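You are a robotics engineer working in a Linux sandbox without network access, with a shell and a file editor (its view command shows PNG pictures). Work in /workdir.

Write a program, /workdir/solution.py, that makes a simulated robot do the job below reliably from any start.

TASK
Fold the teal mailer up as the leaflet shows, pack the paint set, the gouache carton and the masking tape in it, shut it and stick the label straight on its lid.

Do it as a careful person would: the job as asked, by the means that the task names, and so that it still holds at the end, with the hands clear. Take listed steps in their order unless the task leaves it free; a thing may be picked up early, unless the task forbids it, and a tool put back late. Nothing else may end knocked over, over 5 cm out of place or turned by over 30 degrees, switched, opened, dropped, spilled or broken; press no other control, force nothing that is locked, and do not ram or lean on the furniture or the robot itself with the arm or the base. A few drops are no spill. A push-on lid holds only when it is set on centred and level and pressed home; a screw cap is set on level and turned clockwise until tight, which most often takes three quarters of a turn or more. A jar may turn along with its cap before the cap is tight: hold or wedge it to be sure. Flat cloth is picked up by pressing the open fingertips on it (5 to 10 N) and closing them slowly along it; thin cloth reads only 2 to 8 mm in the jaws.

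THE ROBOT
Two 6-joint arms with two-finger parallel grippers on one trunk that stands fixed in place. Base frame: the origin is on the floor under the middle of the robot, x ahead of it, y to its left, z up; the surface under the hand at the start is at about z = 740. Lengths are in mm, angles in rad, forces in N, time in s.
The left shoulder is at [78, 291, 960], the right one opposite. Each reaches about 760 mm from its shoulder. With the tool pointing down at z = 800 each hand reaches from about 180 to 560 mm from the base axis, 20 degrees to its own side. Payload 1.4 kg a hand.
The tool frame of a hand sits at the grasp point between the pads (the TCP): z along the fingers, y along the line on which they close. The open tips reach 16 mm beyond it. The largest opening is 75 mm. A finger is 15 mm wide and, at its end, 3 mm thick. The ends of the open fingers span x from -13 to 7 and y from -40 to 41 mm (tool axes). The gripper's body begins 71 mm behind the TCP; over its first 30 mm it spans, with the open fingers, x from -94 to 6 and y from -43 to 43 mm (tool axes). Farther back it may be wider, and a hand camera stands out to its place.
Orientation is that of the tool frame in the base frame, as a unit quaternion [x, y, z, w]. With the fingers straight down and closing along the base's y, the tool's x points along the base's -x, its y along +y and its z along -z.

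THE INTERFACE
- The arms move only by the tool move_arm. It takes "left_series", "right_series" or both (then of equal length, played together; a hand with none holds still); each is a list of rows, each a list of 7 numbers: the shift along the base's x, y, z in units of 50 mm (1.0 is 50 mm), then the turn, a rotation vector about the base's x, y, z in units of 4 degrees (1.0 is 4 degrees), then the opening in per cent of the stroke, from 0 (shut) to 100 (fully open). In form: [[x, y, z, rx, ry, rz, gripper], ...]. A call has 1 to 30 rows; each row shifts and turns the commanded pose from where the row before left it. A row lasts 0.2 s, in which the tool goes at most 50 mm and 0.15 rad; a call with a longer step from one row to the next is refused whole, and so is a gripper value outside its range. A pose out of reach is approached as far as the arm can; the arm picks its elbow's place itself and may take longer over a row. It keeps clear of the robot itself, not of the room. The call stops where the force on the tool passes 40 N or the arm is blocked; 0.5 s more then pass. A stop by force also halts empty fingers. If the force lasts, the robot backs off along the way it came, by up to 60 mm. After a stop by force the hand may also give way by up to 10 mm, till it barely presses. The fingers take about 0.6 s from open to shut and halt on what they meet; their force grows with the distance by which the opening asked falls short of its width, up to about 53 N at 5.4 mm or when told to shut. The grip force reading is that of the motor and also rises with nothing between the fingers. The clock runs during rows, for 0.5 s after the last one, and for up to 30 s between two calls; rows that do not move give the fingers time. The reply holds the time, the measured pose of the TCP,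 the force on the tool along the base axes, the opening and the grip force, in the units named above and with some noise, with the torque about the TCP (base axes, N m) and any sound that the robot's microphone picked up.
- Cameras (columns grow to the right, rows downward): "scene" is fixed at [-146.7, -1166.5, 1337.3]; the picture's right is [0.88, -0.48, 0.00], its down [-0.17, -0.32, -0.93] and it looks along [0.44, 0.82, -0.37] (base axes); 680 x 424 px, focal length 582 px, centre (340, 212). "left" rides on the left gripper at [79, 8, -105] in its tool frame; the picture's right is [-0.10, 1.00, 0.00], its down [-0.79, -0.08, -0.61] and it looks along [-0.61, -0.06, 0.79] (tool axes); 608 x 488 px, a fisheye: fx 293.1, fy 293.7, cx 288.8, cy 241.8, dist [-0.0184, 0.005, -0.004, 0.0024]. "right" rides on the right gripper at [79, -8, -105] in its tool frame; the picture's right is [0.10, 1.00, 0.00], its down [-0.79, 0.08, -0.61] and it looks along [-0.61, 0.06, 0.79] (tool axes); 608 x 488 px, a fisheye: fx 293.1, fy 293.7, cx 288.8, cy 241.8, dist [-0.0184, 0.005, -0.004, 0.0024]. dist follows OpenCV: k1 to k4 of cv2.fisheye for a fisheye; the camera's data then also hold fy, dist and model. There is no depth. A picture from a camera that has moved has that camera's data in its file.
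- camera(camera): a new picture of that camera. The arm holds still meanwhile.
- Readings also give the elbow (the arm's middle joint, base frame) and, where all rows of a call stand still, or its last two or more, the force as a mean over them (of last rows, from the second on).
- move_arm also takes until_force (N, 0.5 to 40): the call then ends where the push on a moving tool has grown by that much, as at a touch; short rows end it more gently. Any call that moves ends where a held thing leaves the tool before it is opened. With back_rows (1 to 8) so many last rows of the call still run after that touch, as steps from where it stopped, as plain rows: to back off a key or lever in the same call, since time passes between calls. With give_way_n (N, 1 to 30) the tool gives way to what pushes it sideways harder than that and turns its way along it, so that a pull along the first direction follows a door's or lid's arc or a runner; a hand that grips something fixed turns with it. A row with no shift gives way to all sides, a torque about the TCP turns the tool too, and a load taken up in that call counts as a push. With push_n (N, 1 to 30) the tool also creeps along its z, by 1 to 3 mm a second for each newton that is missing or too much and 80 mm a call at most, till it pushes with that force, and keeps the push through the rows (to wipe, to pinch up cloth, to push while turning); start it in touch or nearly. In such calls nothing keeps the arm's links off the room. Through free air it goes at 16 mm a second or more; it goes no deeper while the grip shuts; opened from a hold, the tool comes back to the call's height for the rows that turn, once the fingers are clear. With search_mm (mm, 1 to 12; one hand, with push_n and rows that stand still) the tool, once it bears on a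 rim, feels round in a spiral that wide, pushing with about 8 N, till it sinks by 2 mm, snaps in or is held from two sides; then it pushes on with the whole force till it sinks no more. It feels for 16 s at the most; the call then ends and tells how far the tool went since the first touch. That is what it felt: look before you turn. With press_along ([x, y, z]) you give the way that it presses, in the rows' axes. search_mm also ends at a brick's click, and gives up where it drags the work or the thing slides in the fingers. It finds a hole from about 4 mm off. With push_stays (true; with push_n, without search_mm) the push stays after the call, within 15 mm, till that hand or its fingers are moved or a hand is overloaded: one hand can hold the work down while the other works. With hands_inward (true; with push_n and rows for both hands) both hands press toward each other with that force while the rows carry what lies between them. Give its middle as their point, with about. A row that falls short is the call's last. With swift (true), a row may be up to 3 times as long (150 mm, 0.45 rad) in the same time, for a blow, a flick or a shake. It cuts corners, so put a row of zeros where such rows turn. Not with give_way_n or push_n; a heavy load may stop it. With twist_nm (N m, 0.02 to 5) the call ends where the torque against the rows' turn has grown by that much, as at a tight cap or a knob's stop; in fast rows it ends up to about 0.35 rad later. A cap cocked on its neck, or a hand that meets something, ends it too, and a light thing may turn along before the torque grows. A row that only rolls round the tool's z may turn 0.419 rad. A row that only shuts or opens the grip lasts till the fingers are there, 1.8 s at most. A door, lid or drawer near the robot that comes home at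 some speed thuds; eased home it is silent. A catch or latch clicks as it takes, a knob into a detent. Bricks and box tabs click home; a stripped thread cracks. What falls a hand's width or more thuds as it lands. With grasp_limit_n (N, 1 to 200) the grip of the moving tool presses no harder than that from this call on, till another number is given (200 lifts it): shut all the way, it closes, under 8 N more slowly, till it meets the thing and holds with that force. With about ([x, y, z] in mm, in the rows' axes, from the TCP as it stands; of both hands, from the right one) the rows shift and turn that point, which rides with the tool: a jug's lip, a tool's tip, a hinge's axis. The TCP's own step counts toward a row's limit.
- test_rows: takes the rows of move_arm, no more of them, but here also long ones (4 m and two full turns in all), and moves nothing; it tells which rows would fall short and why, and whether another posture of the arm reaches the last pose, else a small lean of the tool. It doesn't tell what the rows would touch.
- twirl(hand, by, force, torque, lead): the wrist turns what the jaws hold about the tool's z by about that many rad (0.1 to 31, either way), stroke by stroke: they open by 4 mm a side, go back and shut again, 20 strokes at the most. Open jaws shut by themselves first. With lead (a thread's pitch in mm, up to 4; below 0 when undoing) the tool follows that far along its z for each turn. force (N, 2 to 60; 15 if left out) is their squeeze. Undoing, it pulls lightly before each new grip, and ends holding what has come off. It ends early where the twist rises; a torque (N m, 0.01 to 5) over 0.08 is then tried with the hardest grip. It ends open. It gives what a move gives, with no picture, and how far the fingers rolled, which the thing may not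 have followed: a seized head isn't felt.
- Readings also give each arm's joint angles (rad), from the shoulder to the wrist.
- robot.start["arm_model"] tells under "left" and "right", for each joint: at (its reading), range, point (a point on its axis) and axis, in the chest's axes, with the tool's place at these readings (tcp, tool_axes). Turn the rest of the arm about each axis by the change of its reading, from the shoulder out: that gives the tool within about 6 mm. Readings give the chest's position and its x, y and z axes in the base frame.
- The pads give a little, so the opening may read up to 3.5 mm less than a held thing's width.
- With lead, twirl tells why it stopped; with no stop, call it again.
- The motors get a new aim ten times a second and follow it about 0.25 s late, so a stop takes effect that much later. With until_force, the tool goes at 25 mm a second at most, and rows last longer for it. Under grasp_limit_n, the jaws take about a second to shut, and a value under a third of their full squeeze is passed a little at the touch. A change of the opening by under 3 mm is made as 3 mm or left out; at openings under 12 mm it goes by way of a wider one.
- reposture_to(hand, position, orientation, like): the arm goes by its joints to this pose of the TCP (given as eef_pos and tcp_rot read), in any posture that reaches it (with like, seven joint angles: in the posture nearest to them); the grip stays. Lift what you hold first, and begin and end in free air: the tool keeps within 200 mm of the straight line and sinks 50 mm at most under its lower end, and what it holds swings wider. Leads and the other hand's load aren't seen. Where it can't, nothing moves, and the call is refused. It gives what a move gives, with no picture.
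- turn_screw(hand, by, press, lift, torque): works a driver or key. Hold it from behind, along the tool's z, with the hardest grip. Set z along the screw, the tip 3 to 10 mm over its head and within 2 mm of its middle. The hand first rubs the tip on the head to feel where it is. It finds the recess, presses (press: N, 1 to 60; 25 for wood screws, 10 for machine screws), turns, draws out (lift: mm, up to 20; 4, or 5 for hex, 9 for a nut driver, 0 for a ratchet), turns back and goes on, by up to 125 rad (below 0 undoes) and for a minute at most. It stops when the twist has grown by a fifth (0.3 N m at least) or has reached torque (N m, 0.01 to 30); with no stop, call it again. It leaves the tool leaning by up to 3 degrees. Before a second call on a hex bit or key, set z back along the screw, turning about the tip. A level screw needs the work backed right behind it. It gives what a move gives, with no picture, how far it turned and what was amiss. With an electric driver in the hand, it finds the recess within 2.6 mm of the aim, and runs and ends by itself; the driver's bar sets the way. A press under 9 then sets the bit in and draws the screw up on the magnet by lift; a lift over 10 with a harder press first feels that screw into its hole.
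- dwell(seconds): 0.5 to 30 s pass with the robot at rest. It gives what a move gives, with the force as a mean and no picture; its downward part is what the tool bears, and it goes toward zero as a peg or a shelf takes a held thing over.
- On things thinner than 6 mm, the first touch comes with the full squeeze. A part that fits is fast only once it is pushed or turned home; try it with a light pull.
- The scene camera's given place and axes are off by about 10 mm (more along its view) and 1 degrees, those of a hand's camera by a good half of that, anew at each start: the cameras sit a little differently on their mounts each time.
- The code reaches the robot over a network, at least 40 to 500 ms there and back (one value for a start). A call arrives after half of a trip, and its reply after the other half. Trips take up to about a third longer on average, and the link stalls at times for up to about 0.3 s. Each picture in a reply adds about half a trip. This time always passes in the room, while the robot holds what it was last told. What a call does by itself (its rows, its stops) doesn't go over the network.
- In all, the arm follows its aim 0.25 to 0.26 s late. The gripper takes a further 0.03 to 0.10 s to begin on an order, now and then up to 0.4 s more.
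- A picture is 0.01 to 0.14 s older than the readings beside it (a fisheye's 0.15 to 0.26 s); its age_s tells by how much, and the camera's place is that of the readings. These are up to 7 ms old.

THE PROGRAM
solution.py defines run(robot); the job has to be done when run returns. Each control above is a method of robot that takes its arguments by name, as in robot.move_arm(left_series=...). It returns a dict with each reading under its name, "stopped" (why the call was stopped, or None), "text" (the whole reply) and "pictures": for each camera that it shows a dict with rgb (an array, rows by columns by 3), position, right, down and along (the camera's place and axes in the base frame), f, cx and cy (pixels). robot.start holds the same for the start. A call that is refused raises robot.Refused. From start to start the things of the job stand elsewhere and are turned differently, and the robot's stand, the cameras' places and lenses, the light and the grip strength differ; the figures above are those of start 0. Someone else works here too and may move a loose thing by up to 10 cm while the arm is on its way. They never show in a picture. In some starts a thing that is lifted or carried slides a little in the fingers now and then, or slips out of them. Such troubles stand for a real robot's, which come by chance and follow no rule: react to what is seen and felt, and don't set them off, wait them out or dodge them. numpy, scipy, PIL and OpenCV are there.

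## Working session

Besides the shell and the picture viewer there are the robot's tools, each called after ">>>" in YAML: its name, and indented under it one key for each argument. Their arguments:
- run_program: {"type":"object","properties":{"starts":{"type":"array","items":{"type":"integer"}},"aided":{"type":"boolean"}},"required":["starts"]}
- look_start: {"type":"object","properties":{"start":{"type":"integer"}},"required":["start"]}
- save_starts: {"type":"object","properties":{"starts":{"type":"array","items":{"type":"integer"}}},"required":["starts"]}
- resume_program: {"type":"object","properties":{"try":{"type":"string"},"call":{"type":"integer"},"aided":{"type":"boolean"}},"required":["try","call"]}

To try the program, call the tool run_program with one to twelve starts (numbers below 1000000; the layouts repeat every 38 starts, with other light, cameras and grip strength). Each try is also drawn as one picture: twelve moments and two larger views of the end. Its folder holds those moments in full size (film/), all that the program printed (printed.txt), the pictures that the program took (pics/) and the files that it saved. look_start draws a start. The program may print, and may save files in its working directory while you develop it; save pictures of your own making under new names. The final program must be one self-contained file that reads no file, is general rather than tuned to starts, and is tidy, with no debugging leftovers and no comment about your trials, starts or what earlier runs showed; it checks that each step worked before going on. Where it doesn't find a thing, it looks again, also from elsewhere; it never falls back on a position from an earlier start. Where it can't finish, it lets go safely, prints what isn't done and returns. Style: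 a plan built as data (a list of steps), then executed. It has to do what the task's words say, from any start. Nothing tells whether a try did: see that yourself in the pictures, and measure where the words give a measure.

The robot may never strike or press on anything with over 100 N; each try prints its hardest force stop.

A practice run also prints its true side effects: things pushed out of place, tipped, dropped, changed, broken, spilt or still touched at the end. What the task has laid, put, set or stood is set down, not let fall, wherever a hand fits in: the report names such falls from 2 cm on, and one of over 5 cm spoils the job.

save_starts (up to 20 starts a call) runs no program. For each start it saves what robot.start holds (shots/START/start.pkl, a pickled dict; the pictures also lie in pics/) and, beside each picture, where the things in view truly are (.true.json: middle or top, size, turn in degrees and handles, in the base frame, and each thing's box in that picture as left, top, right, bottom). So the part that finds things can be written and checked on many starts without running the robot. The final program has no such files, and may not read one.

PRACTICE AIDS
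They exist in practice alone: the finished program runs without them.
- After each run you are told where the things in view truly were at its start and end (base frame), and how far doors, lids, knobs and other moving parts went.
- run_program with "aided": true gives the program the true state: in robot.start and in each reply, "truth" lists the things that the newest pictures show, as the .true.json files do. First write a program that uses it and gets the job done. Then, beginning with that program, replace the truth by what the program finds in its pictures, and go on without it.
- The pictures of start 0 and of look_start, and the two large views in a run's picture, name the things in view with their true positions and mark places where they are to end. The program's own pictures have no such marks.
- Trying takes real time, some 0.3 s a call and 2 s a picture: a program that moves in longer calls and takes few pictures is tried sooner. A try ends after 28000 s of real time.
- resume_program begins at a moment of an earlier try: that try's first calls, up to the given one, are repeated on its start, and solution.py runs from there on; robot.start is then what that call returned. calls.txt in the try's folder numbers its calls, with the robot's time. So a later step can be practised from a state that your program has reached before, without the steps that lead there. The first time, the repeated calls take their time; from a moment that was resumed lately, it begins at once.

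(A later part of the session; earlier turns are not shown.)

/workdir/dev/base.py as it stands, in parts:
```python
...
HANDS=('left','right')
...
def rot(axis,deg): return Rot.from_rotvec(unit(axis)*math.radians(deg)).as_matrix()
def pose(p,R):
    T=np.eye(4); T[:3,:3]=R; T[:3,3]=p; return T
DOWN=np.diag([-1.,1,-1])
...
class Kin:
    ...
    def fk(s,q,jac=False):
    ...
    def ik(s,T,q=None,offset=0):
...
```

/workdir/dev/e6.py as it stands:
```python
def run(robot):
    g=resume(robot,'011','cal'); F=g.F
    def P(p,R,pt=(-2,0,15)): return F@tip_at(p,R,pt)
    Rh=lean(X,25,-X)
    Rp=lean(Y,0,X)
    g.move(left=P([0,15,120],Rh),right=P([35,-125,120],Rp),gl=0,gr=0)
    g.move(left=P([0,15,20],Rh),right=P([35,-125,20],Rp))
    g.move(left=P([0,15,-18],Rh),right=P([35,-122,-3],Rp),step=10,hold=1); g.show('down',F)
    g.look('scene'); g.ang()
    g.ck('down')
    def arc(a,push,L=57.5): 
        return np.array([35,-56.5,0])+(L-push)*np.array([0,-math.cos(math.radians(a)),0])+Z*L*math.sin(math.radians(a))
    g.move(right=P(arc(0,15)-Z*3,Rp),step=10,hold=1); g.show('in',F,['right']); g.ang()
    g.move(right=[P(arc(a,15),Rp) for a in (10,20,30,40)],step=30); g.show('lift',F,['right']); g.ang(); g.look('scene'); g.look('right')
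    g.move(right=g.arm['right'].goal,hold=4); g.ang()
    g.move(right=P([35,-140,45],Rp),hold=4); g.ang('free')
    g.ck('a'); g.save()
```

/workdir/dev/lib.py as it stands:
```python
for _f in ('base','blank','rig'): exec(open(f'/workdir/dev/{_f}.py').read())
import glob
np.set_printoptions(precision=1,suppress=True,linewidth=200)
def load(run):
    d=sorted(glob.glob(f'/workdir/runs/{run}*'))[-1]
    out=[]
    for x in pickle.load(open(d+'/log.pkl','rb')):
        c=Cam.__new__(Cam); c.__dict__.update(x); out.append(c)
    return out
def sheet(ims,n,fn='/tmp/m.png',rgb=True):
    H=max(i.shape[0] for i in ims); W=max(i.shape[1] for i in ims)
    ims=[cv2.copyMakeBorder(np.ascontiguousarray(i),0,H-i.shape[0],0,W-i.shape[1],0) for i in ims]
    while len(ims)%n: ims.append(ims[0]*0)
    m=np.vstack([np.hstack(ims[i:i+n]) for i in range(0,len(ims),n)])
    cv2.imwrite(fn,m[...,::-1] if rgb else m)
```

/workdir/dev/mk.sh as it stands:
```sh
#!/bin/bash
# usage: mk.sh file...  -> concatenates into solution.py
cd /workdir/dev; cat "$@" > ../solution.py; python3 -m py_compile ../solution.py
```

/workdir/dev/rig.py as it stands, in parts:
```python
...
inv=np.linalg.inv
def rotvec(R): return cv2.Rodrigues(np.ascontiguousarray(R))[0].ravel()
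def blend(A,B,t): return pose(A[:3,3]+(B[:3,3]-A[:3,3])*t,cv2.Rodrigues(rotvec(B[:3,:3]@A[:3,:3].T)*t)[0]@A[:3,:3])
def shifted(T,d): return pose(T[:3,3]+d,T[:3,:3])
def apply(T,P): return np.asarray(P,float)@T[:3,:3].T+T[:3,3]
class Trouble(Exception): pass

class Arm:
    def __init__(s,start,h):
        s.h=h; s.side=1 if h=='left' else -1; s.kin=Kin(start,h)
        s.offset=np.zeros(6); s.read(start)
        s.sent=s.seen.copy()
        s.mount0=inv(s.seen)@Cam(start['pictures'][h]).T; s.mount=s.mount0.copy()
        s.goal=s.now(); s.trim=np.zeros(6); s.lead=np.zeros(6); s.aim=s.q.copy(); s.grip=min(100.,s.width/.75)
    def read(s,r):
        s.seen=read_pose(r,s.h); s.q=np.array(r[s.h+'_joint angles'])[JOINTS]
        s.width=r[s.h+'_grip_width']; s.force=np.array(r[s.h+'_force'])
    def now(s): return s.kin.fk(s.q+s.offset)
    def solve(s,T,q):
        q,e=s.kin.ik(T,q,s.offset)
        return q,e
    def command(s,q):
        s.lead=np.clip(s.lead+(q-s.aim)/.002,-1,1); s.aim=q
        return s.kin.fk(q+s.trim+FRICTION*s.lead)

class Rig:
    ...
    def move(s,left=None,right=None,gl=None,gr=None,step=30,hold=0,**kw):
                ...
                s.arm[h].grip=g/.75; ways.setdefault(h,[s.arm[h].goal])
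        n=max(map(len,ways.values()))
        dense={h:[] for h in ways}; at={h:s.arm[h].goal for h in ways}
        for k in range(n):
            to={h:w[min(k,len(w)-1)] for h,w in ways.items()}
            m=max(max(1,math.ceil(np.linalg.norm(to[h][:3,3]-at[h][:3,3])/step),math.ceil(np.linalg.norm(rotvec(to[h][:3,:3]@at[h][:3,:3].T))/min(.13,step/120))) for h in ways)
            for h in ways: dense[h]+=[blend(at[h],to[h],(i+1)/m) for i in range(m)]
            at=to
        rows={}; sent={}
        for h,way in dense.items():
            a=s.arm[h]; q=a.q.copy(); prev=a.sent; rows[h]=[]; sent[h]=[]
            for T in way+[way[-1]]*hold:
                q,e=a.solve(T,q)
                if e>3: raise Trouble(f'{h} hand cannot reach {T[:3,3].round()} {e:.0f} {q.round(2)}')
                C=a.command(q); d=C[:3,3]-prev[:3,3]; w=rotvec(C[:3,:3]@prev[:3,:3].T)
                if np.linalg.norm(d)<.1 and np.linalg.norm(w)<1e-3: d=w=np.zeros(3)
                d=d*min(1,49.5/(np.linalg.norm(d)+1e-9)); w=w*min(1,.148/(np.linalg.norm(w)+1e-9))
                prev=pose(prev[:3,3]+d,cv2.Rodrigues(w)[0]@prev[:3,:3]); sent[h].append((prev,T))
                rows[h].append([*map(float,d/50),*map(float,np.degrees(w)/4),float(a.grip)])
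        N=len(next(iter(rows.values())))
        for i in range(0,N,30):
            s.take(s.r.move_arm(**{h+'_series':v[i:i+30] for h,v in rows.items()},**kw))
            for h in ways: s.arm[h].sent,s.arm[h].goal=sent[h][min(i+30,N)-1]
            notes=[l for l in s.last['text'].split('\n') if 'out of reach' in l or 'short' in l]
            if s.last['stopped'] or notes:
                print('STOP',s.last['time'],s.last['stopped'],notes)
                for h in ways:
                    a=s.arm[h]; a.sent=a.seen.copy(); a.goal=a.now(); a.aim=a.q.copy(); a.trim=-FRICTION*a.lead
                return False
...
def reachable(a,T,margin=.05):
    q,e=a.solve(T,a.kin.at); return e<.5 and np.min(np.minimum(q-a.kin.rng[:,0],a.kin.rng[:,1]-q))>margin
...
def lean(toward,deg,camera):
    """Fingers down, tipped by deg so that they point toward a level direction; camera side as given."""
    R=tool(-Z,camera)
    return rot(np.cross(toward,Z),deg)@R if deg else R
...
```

View /workdir/runs/015_start13/film.png

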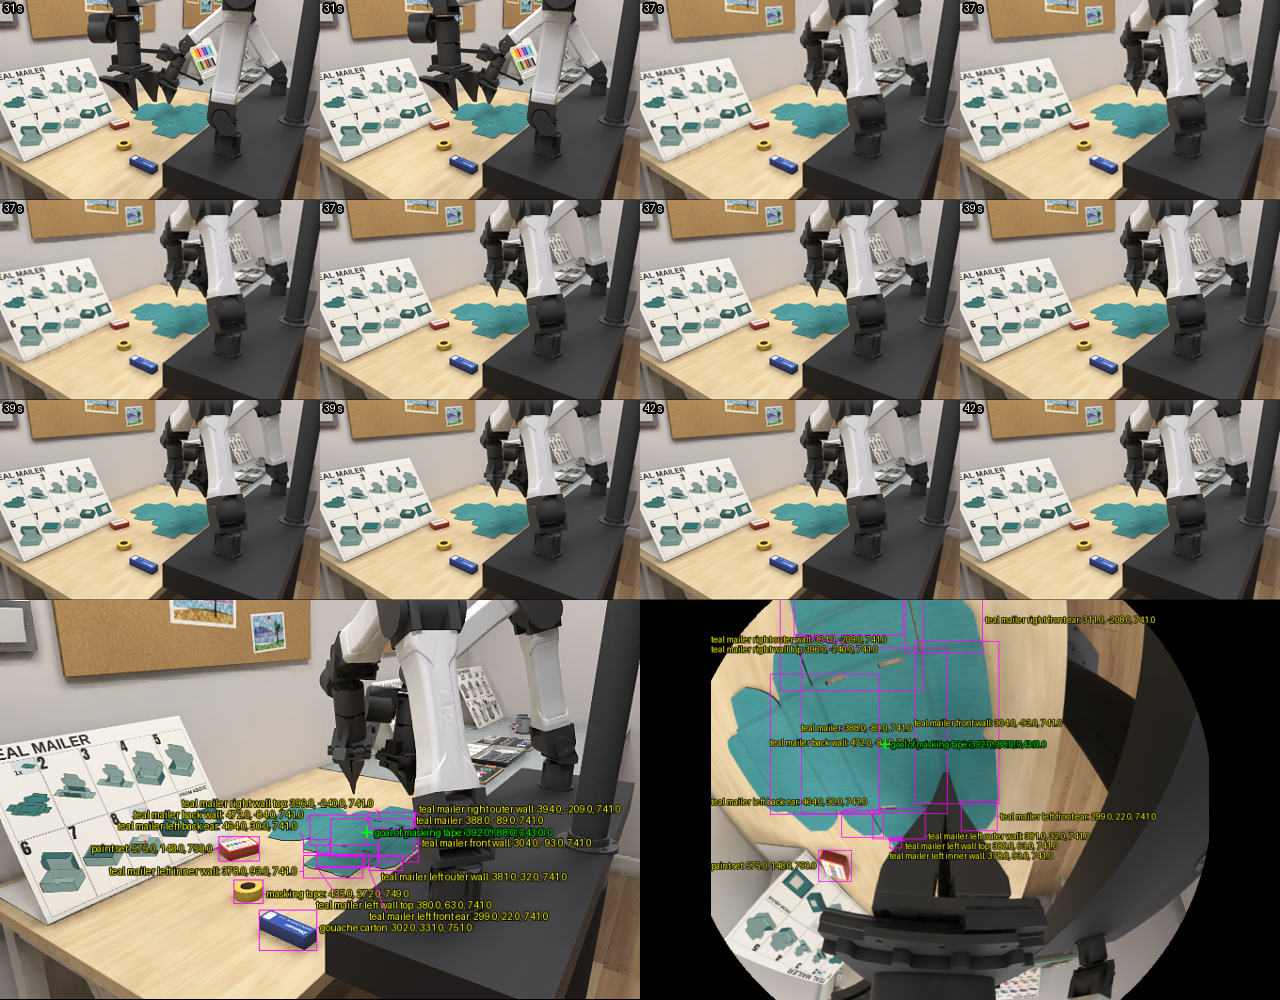

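```bash
cd /workdir/dev; python3 - <<'E'
s=open('rig.py').read()
s=s.replace("class Arm:\n","""HAND_BALLS=np.array([[-4,0,0,10],[-14,0,-22,22],[-25,0,-48,32],[-62,0,-58,24],[-18,20,-85,26],[-18,-20,-85,26],[-70,20,-85,26],[-70,-20,-85,26],
                     [-44,0,-125,32],[-44,0,-166,36],[75,0,-115,22],[45,0,-125,12],[15,0,-125,12]],float)
def gap(A,B): return (np.linalg.norm(A[:,None,:3]-B[None,:,:3],axis=2)-A[:,None,3]-B[None,:,3]).min()
class Arm:
    def balls(s,q):
        T,_,P,_=s.kin.fk(q+s.offset,True)
        links=[P[4]]+[P[3]+(P[2]-P[3])*t for t in np.linspace(0,1,7)]+[(P[3]+P[4])/2]
        return np.r_[np.c_[apply(T,HAND_BALLS[:,:3]),HAND_BALLS[:,3]],np.c_[links,np.full(len(links),36)]]
""")
s=s.replace("rows={}; sent={}","rows={}; sent={}; qs={h:[s.arm[h].q] for h in HANDS}")
s=s.replace("C=a.command(q);","qs[h].append(q); C=a.command(q);")
s=s.replace("        for i in range(0,N,30):","""        gs=[gap(*(s.arm[h].balls(qs[h][min(i,len(qs[h])-1)]) for h in HANDS)) for i in range(1,N+1)]
        if min(gs)<10: warn('GAP',s.calls,np.round(gs[::max(1,N//10)]+gs[-1:]))
        for i in range(0,N,30):""")
s=s.replace("class Trouble","warn=print\nclass Trouble")
open('rig.py','w').write(s)
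s=open('e6.py').read()
s=s.replace("g.move(left=P([0,15,120],Rh),right=P([35,-125,120],Rp),gl=0,gr=0)","g.move(right=P([35,-125,120],Rp),gr=0); g.move(left=P([0,15,120],Rh),gl=0)")
s=s.replace("Rh=lean(X,25,-X)","Rh=lean(X,35,-X)").replace("[0,15,","[-15,15,")
open('e6.py','w').write(s)
E
./mk.sh base.py blank.py rig.py e6.py; python3 dry.py
```

```text
dry ok 16
```

>>> resume_program:
  try: "011_start13"
  call: 20
  aided: true

```text
start 13: the program ran to its end; ended at 48 s after 11 calls; force stops 0; side effects: pc mailer is still touched; picture: runs/016_start13/film.png
truly, at the start (base frame, mm): teal mailer middle [388.0, -89.0, 741.0], turned -87.0 degrees; paint set middle [575.0, 148.0, 750.0], turned 70.0 degrees; teal mailer inside top [392.0, -88.0, 743.0], turned -87.0 degrees; gouache carton middle [302.0, 331.0, 751.0], turned -3.0 degrees; masking tape middle [435.0, 272.0, 749.0], turned -115.0 degrees; label middle [300.0, -432.0, 815.0], turned -77.0 degrees; teal mailer right outer wall middle [394.0, -209.0, 741.0], turned to -0.0 degrees (shut 90.0, open 0.0); teal mailer right front ear middle [311.0, -208.0, 741.0], turned to -0.0 degrees (shut 90.0, open 0.0); teal mailer right wall top middle [396.0, -240.0, 741.0], turned to 0.0 degrees (shut 90.0, open 0.0); teal mailer front wall middle [304.0, -93.0, 741.0], turned to 0.0 degrees (shut 90.0, open 0.0); teal mailer right inner wall middle [398.0, -271.0, 741.0], turned to 0.0 degrees (shut 90.0, open 0.0); teal mailer right back ear middle [476.0, -199.0, 741.0], turned to 0.0 degrees (shut 90.0, open 0.0); teal mailer back wall middle [472.0, -84.0, 741.0], turned to -0.0 degrees (shut 90.0, open 0.0); teal mailer left front ear middle [299.0, 22.0, 741.0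], turned to -0.0 degrees (shut 90.0, open 0.0); teal mailer left outer wall middle [381.0, 32.0, 741.0], turned to -0.0 degrees (shut 90.0, open 0.0); teal mailer right lid wing middle [561.0, -181.0, 741.0], turned to 0.0 degrees (shut 90.0, open 0.0)
truly, at the end (base frame, mm): teal mailer middle [392.0, -95.0, 741.0], turned -87.0 degrees; paint set middle [575.0, 148.0, 750.0], turned 70.0 degrees; teal mailer inside top [396.0, -94.0, 743.0], turned -87.0 degrees; gouache carton middle [302.0, 331.0, 751.0], turned -3.0 degrees; masking tape middle [435.0, 272.0, 749.0], turned -115.0 degrees; label middle [300.0, -432.0, 815.0], turned -77.0 degrees; teal mailer back wall middle [476.0, -90.0, 742.0], turned to 0.0 degrees (shut 90.0, open 0.0); teal mailer front wall middle [309.0, -99.0, 742.0], turned to 0.0 degrees (shut 90.0, open 0.0); teal mailer left outer wall middle [386.0, 26.0, 742.0], turned to 0.0 degrees (shut 90.0, open 0.0); teal mailer right front ear middle [316.0, -214.0, 742.0], turned to 0.0 degrees (shut 90.0, open 0.0); teal mailer left back ear middle [468.0, 24.0, 742.0], turned to 0.0 degrees (shut 90.0, open 0.0); teal mailer left wall top middle [384.0, 57.0, 742.0], turned to -0.0 degrees (shut 90.0, open 0.0); teal mailer left front ear middle [303.0, 15.0, 742.0], turned to 0.0 degrees (shut 90.0, open 0.0); teal mailer right outer wall middle [399.0, -215.0, 742.0], turned to 0.0 degrees (shut 90.0, open 0.0); teal mailer lid middle [558.0, -85.0, 742.0], turned to -0.0 degrees (shut 90.0, open 0.0); teal mailer right back ear middle [481.0, -205.0, 742.0], turned to 0.0 degrees (shut 90.0, open 0.0)
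truly, parts that move: teal mailer right outer wall turns from 90 (shut) to 0 (open) degrees: -0 at the start, -0 to -0 on the way, 0 at the end; teal mailer right front ear turns from 90 (shut) to 0 (open) degrees: -0 at the start, -0 to -0 on the way, 0 at the end; teal mailer right wall top turns from 90 (shut) to 0 (open) degrees: 0 at the start, 0 to 0 on the way, 0 at the end; teal mailer front wall turns from 90 (shut) to 0 (open) degrees: 0 at the start, 0 to 0 on the way, 0 at the end; teal mailer right inner wall turns from 90 (shut) to 0 (open) degrees: 0 at the start, 0 to 0 on the way, 0 at the end; teal mailer right back ear turns from 90 (shut) to 0 (open) degrees: 0 at the start, 0 to 0 on the way, 0 at the end; teal mailer back wall turns from 90 (shut) to 0 (open) degrees: -0 at the start, -0 to -0 on the way, 0 at the end; teal mailer left front ear turns from 90 (shut) to 0 (open) degrees: -0 at the start, -0 to -0 on the way, 0 at the end
down l 41.0 p [-17.6  16.8  17. ] err [ 7.6  1.8 23.8] [ 0.9 -2.  -0.4] F [-3.8 -4.7  8.2] w 0.0
down r 41.0 p [  38.2 -123.5   15.3] err [ 1.2 -1.5  3.3] [-0.2 -0.2  0. ] F [-1.  -2.3 10.5] w 0.0
 41.0 @[392, -95, 741] -87 t0
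CK down 25
STOP 42.2 None ['right hand out of reach, approached as far as the arm can: row 1 (row 1: the arm would meet the other arm; short by 7.0 mm and 0.0 rad)']
in r 42.2 p [  38.6 -124.    15.5] err [0. 0. 0.] [0. 0. 0.] F [-0.6 -1.2  6.2] w 0.0
 42.2 @[392, -95, 741] -87 t0
STOP 43.1 None ['right hand out of reach, approached as far as the arm can: row 1 (row 1: the arm would meet the other arm; short by 27.0 mm and 0.017 rad)']
lift r 43.1 p [  38.2 -123.6   15.4] err [0. 0. 0.] [0. 0. 0.] F [-0.7 -1.9  5.2] w 0.0
 43.1 @[392, -95, 741] -87 t0
 45.5 @[392, -95, 741] -87 t0
free 47.5 @[392, -95, 741] -87 t0
CK a 31
```

```bash
cd /workdir/dev; cat > e7.py <<'E'
def run(robot):
    st=robot.start; rng=np.random.default_rng(0)
    A={h:Arm(st,h) for h in HANDS}
    def row(a,b): return [*map(float,(b[:3,3]-a[:3,3])/50),*map(float,np.degrees(rotvec(b[:3,:3]@a[:3,:3].T))/4),0.]
    out=[]; t0=time.time()
    while len(out)<260:
        c=np.array([rng.uniform(280,480),rng.uniform(-60,60),800]); T={}; ok=True
        for h in HANDS:
            a=A[h]; az=rng.uniform(-100,100)-90*a.side
            R=lean(rot(Z,az)@X,rng.uniform(0,55),rot(Z,rng.uniform(-180,180))@X)
            T[h]=pose(c+[rng.uniform(-60,60),0,rng.uniform(-30,60)],R)
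            ok&=all(reachable(a,shifted(T[h],[0,a.side*d,0]),.05) for d in (190,0))
        if not ok: continue
        rows={}
        way={h:[blend(A[h].seen,shifted(T[h],[0,A[h].side*190,0]),0)] for h in HANDS}
        for h in HANDS:
            a=A[h]; w=[a.seen,pose([300,a.side*280,950],a.seen[:3,:3]),blend(pose([300,a.side*280,950],a.seen[:3,:3]),shifted(T[h],[0,a.side*190,0]),.5)]+[shifted(T[h],[0,a.side*d,0]) for d in np.linspace(190,0,20)]
            rows[h+'_series']=[row(x,y) for x,y in zip(w,w[1:])]; way[h]=w[1:]
        try: r=robot.test_rows(**rows)
        except robot.Refused as e: print(e); out.append(None); continue
        out.append((way,r['text']))
        if len(out)<3: print(r['text'][:900]); print({k:v for k,v in r.items() if k!='text'}.keys())
    pickle.dump((out,{k:v for k,v in st.items()}),open('self.pkl','wb'))
E
./mk.sh base.py blank.py rig.py e7.py
```

```text
(no output)
```

>>> run_program:
  starts: [13]

```text
start 13: the program ran to its end; ended at 68 s after 260 calls; force stops 0; side effects: none; picture: runs/017_start13/film.png
truly, at the start (base frame, mm): teal mailer middle [388.0, -89.0, 741.0], turned -87.0 degrees; paint set middle [575.0, 148.0, 750.0], turned 70.0 degrees; teal mailer inside top [392.0, -88.0, 743.0], turned -87.0 degrees; gouache carton middle [302.0, 331.0, 751.0], turned -3.0 degrees; masking tape middle [435.0, 272.0, 749.0], turned -115.0 degrees; label middle [300.0, -432.0, 815.0], turned -77.0 degrees; teal mailer right outer wall middle [394.0, -209.0, 741.0], turned to -0.0 degrees (shut 90.0, open 0.0); teal mailer right front ear middle [311.0, -208.0, 741.0], turned to -0.0 degrees (shut 90.0, open 0.0); teal mailer right wall top middle [396.0, -240.0, 741.0], turned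 to 0.0 degrees (shut 90.0, open 0.0); teal mailer front wall middle [304.0, -93.0, 741.0], turned to 0.0 degrees (shut 90.0, open 0.0); teal mailer right inner wall middle [398.0, -271.0, 741.0], turned to 0.0 degrees (shut 90.0, open 0.0); teal mailer right back ear middle [476.0, -199.0, 741.0], turned to 0.0 degrees (shut 90.0, open 0.0); teal mailer back wall middle [472.0, -84.0, 741.0], turned to -0.0 degrees (shut 90.0, open 0.0); teal mailer left front ear middle [299.0, 22.0, 741.0], turned to -0.0 degrees (shut 90.0, open 0.0); teal mailer left outer wall middle [381.0, 32.0, 741.0], turned to -0.0 degrees (shut 90.0, open 0.0); teal mailer right lid wing middle [561.0, -181.0, 741.0], turned to 0.0 degrees (shut 90.0, open 0.0)
truly, at the end (base frame, mm): teal mailer middle [388.0, -89.0, 741.0], turned -87.0 degrees; paint set middle [575.0, 148.0, 750.0], turned 70.0 degrees; teal mailer inside top [392.0, -88.0, 743.0], turned -87.0 degrees; gouache carton middle [302.0, 331.0, 751.0], turned -3.0 degrees; masking tape middle [435.0, 272.0, 749.0], turned -115.0 degrees; label middle [300.0, -432.0, 815.0], turned -77.0 degrees; teal mailer right outer wall middle [394.0, -209.0, 741.0], turned to -0.0 degrees (shut 90.0, open 0.0); teal mailer right front ear middle [311.0, -208.0, 741.0], turned to -0.0 degrees (shut 90.0, open 0.0); teal mailer right wall top middle [396.0, -240.0, 741.0], turned to 0.0 degrees (shut 90.0, open 0.0); teal mailer front wall middle [304.0, -93.0, 741.0], turned to 0.0 degrees (shut 90.0, open 0.0); teal mailer right inner wall middle [398.0, -271.0, 741.0], turned to 0.0 degrees (shut 90.0, open 0.0); teal mailer right back ear middle [476.0, -199.0, 741.0], turned to 0.0 degrees (shut 90.0, open 0.0); teal mailer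 back wall middle [472.0, -84.0, 741.0], turned to -0.0 degrees (shut 90.0, open 0.0); teal mailer left front ear middle [299.0, 22.0, 741.0], turned to -0.0 degrees (shut 90.0, open 0.0); teal mailer left outer wall middle [381.0, 32.0, 741.0], turned to -0.0 degrees (shut 90.0, open 0.0); teal mailer right lid wing middle [561.0, -181.0, 741.0], turned to 0.0 degrees (shut 90.0, open 0.0)
truly, parts that move: teal mailer right outer wall turns from 90 (shut) to 0 (open) degrees: -0 at the start, -0 to -0 on the way, -0 at the end; teal mailer right front ear turns from 90 (shut) to 0 (open) degrees: -0 at the start, -0 to -0 on the way, -0 at the end; teal mailer right wall top turns from 90 (shut) to 0 (open) degrees: 0 at the start, 0 to 0 on the way, 0 at the end; teal mailer front wall turns from 90 (shut) to 0 (open) degrees: 0 at the start, 0 to 0 on the way, 0 at the end; teal mailer right inner wall turns from 90 (shut) to 0 (open) degrees: 0 at the start, 0 to 0 on the way, 0 at the end; teal mailer right back ear turns from 90 (shut) to 0 (open) degrees: 0 at the start, 0 to 0 on the way, 0 at the end; teal mailer back wall turns from 90 (shut) to 0 (open) degrees: -0 at the start, -0 to -0 on the way, -0 at the end; teal mailer left front ear turns from 90 (shut) to 0 (open) degrees: -0 at the start, -0 to -0 on the way, -0 at the end
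every row is in reach
dict_keys(['stopped', 'every row is in reach', 'pictures'])
every row is in reach
dict_keys(['stopped', 'every row is in reach', 'pictures'])
```

```bash
cd /workdir; python3 - <<'E'
import pickle,re,collections
out,st=pickle.load(open('runs/017_start13/self.pkl','rb'))
c=collections.Counter()
for o in out:
    if o: c[tuple(sorted(set(re.findall(r'row \d+: ([a-z ]+)',o[1]))))]+=1
print(c)
for o in [o for o in out if o and o[1]!='every row is in reach'][:4]: print(o[1][:700]); print('--')
E
```

```text
Counter({(): 163, ('the arm would meet the other arm',): 87, ('the arm would meet the robot',): 9, ('the arm would meet the other arm', 'the arm would meet the robot'): 1})
left hand would fall short: row 16, 17, 18 (row 16: the arm would meet the other arm; short by 8.0 mm and 0.0 rad; no clear posture reaches the last pose from here; it does with the tool turned by [-0.227, 0.0, -0.14] rad about the base axes)
right hand would fall short: row 17, 18 (row 17: the arm would meet the other arm; short by 10.0 mm and 0.0 rad; another posture of the arm reaches the last pose)
--
left hand would fall short: row 22 (row 22: the arm would meet the other arm; short by 5.0 mm and 0.0 rad; another posture of the arm reaches the last pose)
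--
right hand would fall short: row 22 (row 22: the arm would meet the other arm; short by 10.0 mm and 0.0 rad; another posture of the arm reaches the last pose)
--
left hand would fall short: row 13, 14, 15 (row 13: the arm would meet the other arm; short by 9.0 mm and 0.0 rad; another posture of the arm reaches the last pose)
right hand would fall short: row 14, 15 (row 14: the arm would meet the other arm; short by 10.0 mm and 0.0 rad; another posture of the arm reaches the last pose)
--
```

```bash
cd /workdir; cat > /tmp/f.py <<'E'
exec(open('/workdir/dev/lib.py').read())
import re
out,st=pickle.load(open('runs/017_start13/self.pkl','rb'))
A={h:Arm(st,h) for h in HANDS}
D=[]
for o in out:
    if not o or 'meet the robot' in o[1]: continue
    way,txt=o; r=[int(x) for x in re.findall(r'\(row (\d+): the arm would meet the other',txt)]
    k=min(r)-1 if r else None
    def Q(i): return [A[h].kin.ik(way[h][i],None)[0] for h in HANDS]
    if k is None: D.append((0,Q(21)))
    elif k>3: D.append((0,Q(k-1))); D.append((1,Q(k)))
pickle.dump(D,open('/tmp/D.pkl','wb'))
res=[]
for y,q in D:
    a,b=[A[h].balls(x) for h,x in zip(HANDS,q)]
    M=np.linalg.norm(a[:,None,:3]-b[None,:,:3],axis=2)-a[:,None,3]-b[None,:,3]
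    i,j=np.unravel_index(M.argmin(),M.shape); res.append((y,M.min(),min(i,j),max(i,j)))
print('hit',sorted([(round(g),int(i),int(j)) for y,g,i,j in res if y]))
print('free',sorted([(round(g),int(i),int(j)) for y,g,i,j in res if not y])[:70])
E
python3 /tmp/f.py
```

```text
hit [(-51, 2, 2), (-35, 2, 3), (-34, 2, 2), (-34, 2, 7), (-34, 5, 7), (-31, 4, 5), (-29, 8, 10), (-28, 8, 10), (-27, 4, 6), (-26, 6, 7), (-25, 2, 4), (-24, 2, 6), (-24, 8, 10), (-24, 8, 10), (-23, 3, 4), (-22, 4, 6), (-21, 3, 4), (-20, 2, 2), (-20, 2, 7), (-20, 10, 13), (-19, 3, 11), (-19, 4, 10), (-18, 10, 12), (-18, 10, 13), (-17, 3, 6), (-17, 6, 7), (-16, 3, 5), (-16, 4, 6), (-16, 8, 10), (-15, 3, 7), (-14, 7, 7), (-14, 9, 10), (-14, 9, 10), (-13, 9, 10), (-12, 6, 7), (-12, 8, 10), (-12, 10, 13), (-11, 3, 6), (-11, 6, 10), (-10, 3, 10), (-9, 6, 10), (-8, 3, 4), (-7, 6, 6), (-6, 2, 4), (-3, 6, 7), (-2, 10, 10), (-1, 4, 4), (-1, 6, 7), (-1, 6, 7), (-1, 7, 7), (-1, 10, 13), (2, 6, 10), (3, 5, 7), (3, 10, 13), (4, 5, 6), (5, 6, 7), (6, 2, 4), (6, 10, 13), (7, 6, 13), (9, 6, 7), (9, 7, 13), (11, 6, 7), (11, 7, 13), (12, 13, 17), (13, 1, 5), (13, 5, 6), (14, 3, 6), (14, 6, 6), (14, 6, 7), (16, 10, 12), (18, 6, 13), (18, 10, 13), (18, 10, 13), (18, 13, 13), (19, 2, 6), (20, 7, 10), (20, 7, 13), (21, 5, 6), (22, 7, 7), (24, 13, 13), (25, 5, 5), (25, 9, 13), (28, 13, 15), (30, 5, 13), (30, 13, 13), (32, 13, 13), (34, 7, 13)]
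free [(-68, 13, 14), (-58, 9, 21), (-58, 13, 21), (-57, 9, 21), (-56, 15, 21), (-55, 9, 13), (-55, 14, 21), (-52, 14, 16), (-51, 2, 2), (-51, 2, 6), (-51, 15, 21), (-50, 6, 9), (-50, 6, 13), (-50, 13, 14), (-48, 6, 8), (-48, 15, 16), (-47, 2, 2), (-47, 14, 15), (-46, 5, 7), (-45, 2, 5), (-45, 13, 21), (-44, 2, 5), (-44, 2, 5), (-44, 6, 8), (-43, 2, 2), (-43, 2, 4), (-43, 4, 6), (-43, 6, 9), (-43, 9, 13), (-42, 5, 21), (-41, 1, 2), (-41, 2, 4), (-41, 3, 5), (-41, 4, 6), (-41, 7, 9), (-41, 13, 14), (-40, 2, 7), (-39, 6, 8), (-38, 4, 10), (-38, 9, 13), (-37, 2, 7), (-37, 6, 8), (-37, 6, 10), (-37, 7, 13), (-37, 8, 12), (-37, 14, 14), (-36, 1, 2), (-36, 2, 5), (-36, 3, 7), (-36, 6, 7), (-35, 2, 6), (-35, 3, 5), (-35, 5, 6), (-34, 2, 3), (-34, 5, 7), (-34, 6, 7), (-33, 2, 7), (-32, 0, 2), (-32, 4, 8), (-32, 7, 10), (-32, 8, 10), (-32, 8, 10), (-32, 9, 10), (-31, 2, 11), (-31, 5, 5), (-31, 6, 6), (-30, 1, 2), (-30, 6, 7), (-29, 0, 2), (-29, 2, 10)]
```

```bash
cd /workdir; cat > /tmp/f.py <<'E'
exec(open('/workdir/dev/lib.py').read())
import re
out,st=pickle.load(open('runs/017_start13/self.pkl','rb'))
A={h:Arm(st,h) for h in HANDS}
D=[]
for o in out:
    if not o or 'meet the robot' in o[1]: continue
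    way,txt=o
    for h in HANDS:
        r=re.findall(h+r' hand would.*?\(row (\d+): the arm would meet the other',txt)
        k=int(r[0])-1 if r else None
        def Q(i): return [A[h].kin.ik(way[h][i],None)[0] if x==h else A[x].q for x in HANDS]
        if k is None: D+=[(0,Q(i)) for i in (13,17,21)]
        elif k>3: D.append((0,Q(k-1))); D.append((1,Q(k)))
pickle.dump(D,open('/tmp/D.pkl','wb'))
res=[]
for y,q in D:
    a,b=[A[h].balls(x) for h,x in zip(HANDS,q)]
    M=np.linalg.norm(a[:,None,:3]-b[None,:,:3],axis=2)-a[:,None,3]-b[None,:,3]
    i,j=np.unravel_index(M.argmin(),M.shape); res.append((y,M.min(),min(i,j),max(i,j)))
print('hit',sorted([(round(g),int(i),int(j)) for y,g,i,j in res if y]))
print('free',sorted([(round(g),int(i),int(j)) for y,g,i,j in res if not y])[:90])
E
python3 /tmp/f.py
```

```text
hit [(0, 2, 13), (25, 2, 13), (27, 4, 13), (40, 2, 13), (44, 2, 13), (50, 4, 13), (52, 4, 13), (62, 4, 13), (65, 6, 21), (66, 6, 13), (70, 4, 13), (74, 4, 13), (76, 6, 13), (80, 2, 13), (90, 4, 13), (90, 6, 13), (91, 6, 13), (92, 2, 10), (92, 2, 10), (93, 6, 21), (96, 1, 10), (96, 1, 10), (99, 4, 13), (103, 1, 10), (104, 6, 13), (105, 4, 21), (110, 4, 13), (111, 2, 13), (111, 6, 13), (114, 4, 13), (116, 4, 13), (121, 6, 13), (125, 1, 10), (126, 2, 10), (126, 4, 13), (126, 4, 14), (126, 6, 13), (129, 4, 13), (129, 4, 21), (130, 2, 10), (130, 4, 13), (131, 6, 13), (132, 2, 6), (133, 4, 13), (134, 10, 13), (138, 4, 13), (138, 6, 13), (139, 6, 6), (139, 6, 21), (141, 1, 7), (143, 4, 13), (143, 6, 21), (145, 2, 7), (149, 4, 13), (149, 6, 13), (150, 6, 13), (150, 6, 13), (152, 4, 13), (153, 6, 7), (155, 6, 7), (157, 1, 6), (160, 4, 10), (161, 6, 21), (165, 6, 21), (166, 4, 13), (167, 6, 13), (168, 6, 14), (171, 4, 10), (172, 0, 10), (173, 1, 6), (173, 4, 13), (176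, 4, 10), (178, 6, 21), (180, 4, 13), (191, 4, 13), (191, 6, 13), (191, 10, 13), (193, 6, 7), (195, 1, 10), (196, 4, 10), (197, 6, 13), (200, 1, 10), (213, 1, 5), (220, 1, 5), (232, 1, 5), (307, 14, 20), (329, 14, 20), (329, 14, 20), (338, 14, 20), (343, 14, 20), (349, 20, 21), (354, 20, 21), (357, 10, 20), (357, 14, 20), (361, 13, 20), (369, 14, 20), (370, 20, 21), (373, 14, 20), (375, 20, 21), (377, 10, 20), (377, 14, 20), (380, 14, 20), (386, 14, 20), (389, 10, 20), (392, 10, 20), (394, 14, 20), (394, 14, 20), (396, 14, 20), (398, 14, 20), (400, 14, 20), (401, 14, 20), (401, 15, 20), (403, 7, 10), (410, 14, 20), (410, 14, 20), (411, 14, 20), (412, 14, 20), (416, 14, 20), (420, 10, 20), (424, 10, 20), (426, 14, 20), (429, 10, 20), (429, 14, 20), (430, 10, 20), (431, 6, 7), (431, 15, 20), (434, 13, 20), (434, 14, 20), (435, 14, 20), (435, 14, 20), (437, 6, 7), (439, 14, 20), (440, 20, 21), (443, 14, 20), (444, 10, 20), (444, 14, 20), (445, 10, 20), (451, 15, 20), (452, 10, 20), (454, 10, 20), (454, 15, 20), (459, 13, 20), (460, 10, 20), (460, 15, 20), (462, 10, 20), (462, 10, 20), (463, 10, 20), (464, 15, 20), (465, 10, 20), (466, 14, 20), (469, 15, 20), (471, 20, 21), (474, 16, 20), (476, 15, 20), (476, 16, 20), (477, 16, 20), (482, 14, 20), (489, 16, 20), (493, 6, 7), (493, 17, 20), (502, 16, 20), (506, 6, 7), (526, 17, 20), (538, 20, 20)]
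free [(-24, 2, 13), (10, 2, 13), (10, 4, 13), (15, 2, 13), (22, 6, 13), (24, 1, 13), (29, 6, 21), (34, 2, 13), (35, 4, 13), (35, 6, 13), (35, 6, 21), (35, 6, 21), (37, 4, 13), (40, 6, 13), (43, 10, 13), (45, 1, 13), (46, 10, 13), (47, 4, 13), (49, 2, 13), (50, 10, 13), (51, 1, 13), (52, 1, 6), (52, 1, 10), (54, 2, 13), (55, 4, 13), (55, 4, 13), (56, 0, 10), (56, 6, 21), (59, 4, 13), (60, 2, 13), (60, 4, 13), (61, 4, 13), (62, 0, 10), (62, 4, 13), (63, 6, 13), (64, 10, 13), (66, 2, 13), (66, 6, 13), (67, 6, 13), (68, 4, 13), (69, 2, 13), (70, 2, 10), (70, 2, 10), (70, 6, 21), (71, 1, 13), (71, 6, 21), (72, 4, 13), (73, 6, 13), (73, 6, 21), (74, 4, 13), (74, 4, 13), (74, 6, 21), (75, 6, 13), (75, 10, 13), (76, 6, 13), (78, 4, 13), (79, 2, 13), (80, 0, 13), (80, 4, 13), (81, 4, 21), (81, 6, 13), (81, 10, 13), (82, 4, 13), (83, 4, 13), (83, 10, 13), (84, 1, 10), (84, 2, 13), (85, 10, 13), (86, 1, 10), (86, 2, 13), (86, 4, 10), (86, 4, 13), (86, 4, 13), (86, 4, 13), (86, 6, 13), (86, 10, 13), (86, 10, 13), (87, 1, 13), (87, 10, 13), (88, 6, 14), (89, 0, 6), (89, 1, 6), (89, 1, 10), (89, 2, 13), (89, 4, 13), (89, 4, 13), (90, 2, 6), (90, 4, 13), (91, 1, 10), (91, 2, 6)]
```

```bash
cd /workdir/dev; cat > e7.py <<'E'
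def run(robot):
    st=robot.start; rng=np.random.default_rng(0); g=Rig(robot); A=g.arm
    def row(a,b): return [*map(float,(b[:3,3]-a[:3,3])/50),*map(float,np.degrees(rotvec(b[:3,:3]@a[:3,:3].T))/4),0.]
    out=[]
    def draw(h,c,ds):
        while 1:
            a=A[h]; az=rng.uniform(-100,100)-90*a.side
            R=lean(rot(Z,az)@X,rng.uniform(0,55),rot(Z,rng.uniform(-180,180))@X)
            T=pose(c+[rng.uniform(-70,70),0,rng.uniform(-30,40)],R)
            if all(reachable(a,shifted(T,[0,a.side*d,0]),.1) for d in ds): return T
    g.move(right=pose([300,-400,950],DOWN),gl=0,gr=0)
    for i in range(16):
        c=np.array([rng.uniform(300,440),rng.uniform(-20,60),850])
        try: g.move(left=pose([300,200,950],DOWN),step=45); g.move(left=draw('left',c,[0,100]),step=45,hold=1)
        except Trouble: continue
        for j in range(22):
            T=draw('right',c,[290,150,0]); a=A['right']
            w=[a.sent,blend(a.sent,shifted(T,[0,-290,0]),.5)]+[shifted(T,[0,-d,0]) for d in np.linspace(280,0,29)]
            r=robot.test_rows(right_series=[row(x,y) for x,y in zip(w,w[1:])])
            out.append((A['left'].q.copy(),w[1:],r['text']))
    pickle.dump((out,{k:v for k,v in st.items()}),open('self.pkl','wb'))
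E
./mk.sh base.py blank.py rig.py e7.py
```

```text
(no output)
```

>>> run_program:
  starts: [13]
  aided: true

```text
start 13: the program ran to its end; ended at 181 s after 385 calls; force stops 0; side effects: none; picture: runs/018_start13/film.png
truly, at the start (base frame, mm): teal mailer middle [388.0, -89.0, 741.0], turned -87.0 degrees; paint set middle [575.0, 148.0, 750.0], turned 70.0 degrees; teal mailer inside top [392.0, -88.0, 743.0], turned -87.0 degrees; gouache carton middle [302.0, 331.0, 751.0], turned -3.0 degrees; masking tape middle [435.0, 272.0, 749.0], turned -115.0 degrees; label middle [300.0, -432.0, 815.0], turned -77.0 degrees; teal mailer right outer wall middle [394.0, -209.0, 741.0], turned to -0.0 degrees (shut 90.0, open 0.0); teal mailer right front ear middle [311.0, -208.0, 741.0], turned to -0.0 degrees (shut 90.0, open 0.0); teal mailer right wall top middle [396.0, -240.0, 741.0], turned to 0.0 degrees (shut 90.0, open 0.0); teal mailer front wall middle [304.0, -93.0, 741.0], turned to 0.0 degrees (shut 90.0, open 0.0); teal mailer right inner wall middle [398.0, -271.0, 741.0], turned to 0.0 degrees (shut 90.0, open 0.0); teal mailer right back ear middle [476.0, -199.0, 741.0], turned to 0.0 degrees (shut 90.0, open 0.0); teal mailer back wall middle [472.0, -84.0, 741.0], turned to -0.0 degrees (shut 90.0, open 0.0); teal mailer left front ear middle [299.0, 22.0, 741.0], turned to -0.0 degrees (shut 90.0, open 0.0); teal mailer left outer wall middle [381.0, 32.0, 741.0], turned to -0.0 degrees (shut 90.0, open 0.0); teal mailer right lid wing middle [561.0, -181.0, 741.0], turned to 0.0 degrees (shut 90.0, open 0.0)
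truly, at the end (base frame, mm): teal mailer middle [388.0, -89.0, 741.0], turned -87.0 degrees; paint set middle [575.0, 148.0, 750.0], turned 70.0 degrees; teal mailer inside top [392.0, -88.0, 743.0], turned -87.0 degrees; gouache carton middle [302.0, 331.0, 751.0], turned -3.0 degrees; masking tape middle [435.0, 272.0, 749.0], turned -115.0 degrees; label middle [300.0, -432.0, 815.0], turned -77.0 degrees; teal mailer left wall top middle [380.0, 63.0, 741.0], turned to 0.0 degrees (shut 90.0, open 0.0); teal mailer left outer wall middle [381.0, 32.0, 741.0], turned to -0.0 degrees (shut 90.0, open 0.0); teal mailer left inner wall middle [378.0, 93.0, 741.0], turned to 0.0 degrees (shut 90.0, open 0.0); teal mailer left front ear middle [299.0, 22.0, 741.0], turned to -0.0 degrees (shut 90.0, open 0.0); teal mailer left back ear middle [464.0, 30.0, 741.0], turned to 0.0 degrees (shut 90.0, open 0.0); label feeder middle [349.0, -421.0, 777.0], turned -77.0 degrees; teal mailer front wall middle [304.0, -93.0, 741.0], turned to 0.0 degrees (shut 90.0, open 0.0); teal mailer back wall middle [472.0, -84.0, 741.0], turned to -0.0 degrees (shut 90.0, open 0.0); teal mailer left lid wing middle [550.0, 22.0, 741.0], turned to 0.0 degrees (shut 90.0, open 0.0); teal mailer lid middle [554.0, -80.0, 741.0], turned to -0.0 degrees (shut 90.0, open 0.0)
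truly, parts that move: teal mailer right outer wall turns from 90 (shut) to 0 (open) degrees: -0 at the start, -0 to -0 on the way, -0 at the end; teal mailer right front ear turns from 90 (shut) to 0 (open) degrees: -0 at the start, -0 to -0 on the way, -0 at the end; teal mailer right wall top turns from 90 (shut) to 0 (open) degrees: 0 at the start, 0 to 0 on the way, 0 at the end; teal mailer front wall turns from 90 (shut) to 0 (open) degrees: 0 at the start, 0 to 0 on the way, 0 at the end; teal mailer right inner wall turns from 90 (shut) to 0 (open) degrees: 0 at the start, 0 to 0 on the way, 0 at the end; teal mailer right back ear turns from 90 (shut) to 0 (open) degrees: 0 at the start, 0 to 0 on the way, 0 at the end; teal mailer back wall turns from 90 (shut) to 0 (open) degrees: -0 at the start, -0 to -0 on the way, -0 at the end; teal mailer left front ear turns from 90 (shut) to 0 (open) degrees: -0 at the start, -0 to -0 on the way, -0 at the end
```

```bash
cd /workdir; cat > /tmp/f.py <<'E'
exec(open('/workdir/dev/lib.py').read())
import re
out,st=pickle.load(open('runs/018_start13/self.pkl','rb'))
A={h:Arm(st,h) for h in HANDS}
D=[]
for ql,way,txt in out:
    if 'meet the robot' in txt: continue
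    r=re.findall(r'\(row (\d+): the arm would meet the other',txt)
    k=int(r[0])-1 if r else None
    def Q(i): return [ql,A['right'].kin.ik(way[i],None)[0]]
    if k is None: D+=[(0,Q(i)) for i in (25,29)]
    elif k>2: D.append((0,Q(k-1))); D.append((1,Q(k)))
pickle.dump(D,open('/tmp/D.pkl','wb'))
res=[]
for y,q in D:
    a,b=[A[h].balls(x) for h,x in zip(HANDS,q)]
    M=np.linalg.norm(a[:,None,:3]-b[None,:,:3],axis=2)-a[:,None,3]-b[None,:,3]
    i,j=np.unravel_index(M.argmin(),M.shape); res.append((y,M.min(),min(i,j),max(i,j)))
H=sorted([(round(g),int(i),int(j)) for y,g,i,j in res if y])
print(len(out),len(H),'hit',H[::4],H[-20:])
print('free',sorted([(round(g),int(i),int(j)) for y,g,i,j in res if not y])[:30])
E
python3 /tmp/f.py
```

```text
352 212 hit [(-48, 2, 7), (-41, 2, 7), (-39, 3, 3), (-37, 6, 7), (-36, 6, 7), (-34, 6, 7), (-32, 3, 6), (-31, 2, 7), (-29, 2, 3), (-29, 7, 7), (-26, 2, 2), (-25, 8, 10), (-24, 6, 7), (-23, 4, 7), (-22, 3, 6), (-22, 8, 10), (-21, 3, 7), (-20, 2, 3), (-19, 7, 10), (-18, 6, 6), (-17, 3, 4), (-16, 7, 7), (-15, 4, 6), (-14, 7, 7), (-13, 5, 7), (-13, 10, 12), (-12, 10, 12), (-11, 3, 6), (-9, 4, 7), (-9, 7, 7), (-8, 6, 7), (-7, 4, 5), (-6, 6, 7), (-6, 10, 13), (-5, 5, 7), (-3, 2, 5), (-2, 7, 7), (0, 3, 5), (1, 3, 4), (2, 6, 7), (4, 3, 5), (6, 4, 5), (8, 6, 6), (11, 6, 13), (13, 6, 6), (14, 2, 6), (15, 6, 7), (17, 6, 10), (19, 6, 7), (20, 13, 13), (23, 0, 1), (24, 13, 18), (27, 9, 13)] [(19, 6, 7), (19, 6, 7), (19, 13, 21), (20, 4, 7), (20, 13, 13), (21, 10, 13), (21, 13, 13), (22, 10, 13), (23, 0, 1), (23, 7, 13), (23, 10, 12), (24, 10, 13), (24, 13, 18), (25, 6, 6), (25, 7, 13), (25, 10, 13), (27, 9, 13), (27, 13, 21), (28, 13, 13), (32, 13, 14)]
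free [(-46, 2, 2), (-44, 6, 7), (-41, 2, 7), (-41, 2, 7), (-41, 6, 10), (-40, 2, 3), (-40, 6, 7), (-40, 7, 10), (-39, 3, 5), (-38, 2, 2), (-38, 2, 10), (-38, 2, 10), (-38, 3, 6), (-37, 4, 6), (-37, 6, 6), (-37, 6, 7), (-36, 2, 2), (-35, 3, 6), (-35, 3, 6), (-35, 6, 7), (-34, 2, 3), (-34, 4, 10), (-34, 7, 7), (-34, 7, 10), (-33, 1, 1), (-33, 3, 3), (-33, 3, 7), (-32, 3, 3), (-32, 3, 3), (-32, 3, 6)]
```

```bash
cd /workdir; cat > /tmp/f2.py <<'E'
exec(open('/workdir/dev/lib.py').read())
from scipy.optimize import minimize
out,st=pickle.load(open('runs/018_start13/self.pkl','rb'))
A={h:Arm(st,h) for h in HANDS}
D=pickle.load(open('/tmp/D.pkl','rb'))
y=np.array([d[0] for d in D]); 
T={};P={}
for i,h in enumerate(HANDS):
    f=[A[h].kin.fk(d[1][i],True) for d in D]; T[h]=np.array([x[0] for x in f]); P[h]=np.array([x[2] for x in f])
print([apply(inv(T['left'][0]),P['left'][0][k]) for k in (3,4,5)])
t=np.linspace(0,1,9)[None,:,None]
def pts(h,p):
    a=T[h][:,:3,:3]@[p[0],0,p[1]]+T[h][:,:3,3]; b=T[h][:,:3,:3]@[p[2],0,p[3]]+T[h][:,:3,3]
    seg=lambda a,b:a[:,None]+(b-a)[:,None]*t
    X=np.concatenate([seg(a,b),seg(P[h][:,5],P[h][:,4]),seg(P[h][:,4],P[h][:,3]),seg(P[h][:,3],P[h][:,2])],1)
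    r=np.r_[np.linspace(p[4],p[5],9),[p[6]]*9,[p[7]]*9,[p[8]]*9]
    return X,r
def G(p):
    a,r=pts('left',p); b,_=pts('right',p)
    return (np.linalg.norm(a[:,:,None]-b[:,None],axis=3)-r[:,None]-r[None]).min((1,2))
def loss(p): return np.log1p(np.exp(np.clip(G(p)*(2*y-1)/3,-50,50))).mean()
for p0 in ([0,0,-44,-130,30,50,45,45,45],[0,0,0,-130,40,40,45,45,45]):
    o=minimize(loss,p0,method='Powell',options=dict(maxfev=1500)); g=G(o.x)
    print(o.x,o.fun,np.percentile(g[y==1],[0,5,50,95,100]),np.percentile(g[y==0],[0,2,10]))
E
python3 /tmp/f2.py
```

```text
[array([ -42.8,   -5. , -240.1]), array([ -82.4,   -9.3, -166.3]), array([ -44.,    0., -131.])]
[  83.1 -156.8  100.8  -36.7  -10.2   15.9   -2.    49.2   36.3] 0.6005949641437146 [-21.8 -16.4  -2.7  15.2  41.8] [-17.3  -9.6  -2.9]
[-221.6 -875.9   88.3 -113.6 -454.9    0.6   34.5   49.2   36.3] 0.6267810432080518 [-21.8 -16.3  -3.2  18.5  48.3] [-17.2  -9.3  -3. ]
```

```bash
cd /workdir; cat > /tmp/f2.py <<'E'
exec(open('/workdir/dev/lib.py').read())
out,st=pickle.load(open('runs/018_start13/self.pkl','rb'))
A={h:Arm(st,h) for h in HANDS}
D=pickle.load(open('/tmp/D.pkl','rb'))
B=[[(a+b)/2 for a,b in zip(D[i-1][1],D[i][1])] for i in range(len(D)) if D[i][0]]
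T={};P={}
for i,h in enumerate(HANDS):
    f=[A[h].kin.fk(d[i],True) for d in B]; T[h]=np.array([x[0] for x in f]); P[h]=np.array([x[2] for x in f])
t=np.linspace(0,1,13)[None,:,None]
seg=lambda a,b:a[:,None]+(b-a)[:,None]*t
def S(h):
    p=P[h]; tcp=T[h][:,:3,3]; z=T[h][:,:3,2]
    return dict(fore=seg(p[:,2],p[:,3]),l4=seg(p[:,3],p[:,4]),l5=seg(p[:,4],p[:,5]),hand=seg(p[:,5],tcp),j5=p[:,4:5],j4=p[:,3:4],j6=p[:,5:6],c=(p[:,5]-35*z)[:,None])
a,b=S('left'),S('right'); K=list(a)
M={}
for i,k in enumerate(K):
    for l in K[i:]:
        d=lambda k,l:np.linalg.norm(a[k][:,:,None]-b[l][:,None],axis=3).min((1,2))
        M[k,l]=np.minimum(d(k,l),d(l,k))
        print(k,l,np.sort(M[k,l])[[0,2,5,10,20,40,80]].round())
E
python3 /tmp/f2.py
```

```text
fore fore [121. 129. 132. 137. 143. 152. 163.]
fore l4 [ 89.  94.  99. 104. 108. 112. 123.]
fore l5 [ 89.  94.  99. 104. 108. 112. 123.]
fore hand [118. 125. 134. 140. 144. 149. 159.]
fore j5 [ 89.  94.  99. 104. 108. 112. 123.]
fore j4 [121. 129. 132. 137. 143. 152. 163.]
fore j6 [118. 134. 135. 140. 144. 149. 159.]
fore c [124. 125. 130. 135. 140. 145. 152.]
l4 l4 [81. 83. 84. 86. 88. 92. 98.]
l4 l5 [74. 78. 80. 83. 85. 90. 97.]
l4 hand [ 74.  79.  82.  86.  91.  99. 111.]
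l4 j5 [81. 83. 84. 86. 88. 92. 98.]
l4 j4 [ 95.  99. 105. 107. 109. 113. 123.]
l4 j6 [ 75.  80.  82.  87.  91.  99. 111.]
l4 c [ 81.  88.  89.  90.  93.  98. 113.]
l5 l5 [73. 77. 80. 84. 85. 90. 98.]
l5 hand [ 54.  64.  78.  82.  89.  94. 104.]
l5 j5 [74. 78. 80. 84. 85. 90. 98.]
l5 j4 [ 95.  99. 105. 107. 110. 113. 124.]
l5 j6 [ 73.  79.  81.  87.  91.  97. 109.]
l5 c [ 81.  88.  89.  90.  93.  98. 113.]
hand hand [ 5. 13. 18. 29. 35. 47. 67.]
hand j5 [ 74.  79.  82.  86.  91.  99. 111.]
hand j4 [118. 125. 134. 140. 144. 151. 160.]
hand j6 [ 54.  64.  78.  87.  92. 100. 111.]
hand c [ 82.  91. 101. 107. 110. 118. 126.]
j5 j5 [ 81.  83.  84.  86.  88.  92. 100.]
j5 j4 [ 95.  99. 105. 107. 110. 113. 124.]
j5 j6 [ 75.  80.  82.  87.  91.  99. 111.]
j5 c [ 81.  88.  89.  90.  93.  98. 113.]
j4 j4 [121. 135. 137. 142. 146. 154. 164.]
j4 j6 [118. 134. 135. 140. 144. 151. 160.]
j4 c [124. 125. 135. 138. 142. 146. 153.]
j6 j6 [ 80.  89.  93.  97. 104. 111. 121.]
j6 c [ 97. 100. 105. 109. 114. 120. 129.]
c c [113. 114. 118. 121. 126. 131. 139.]
```

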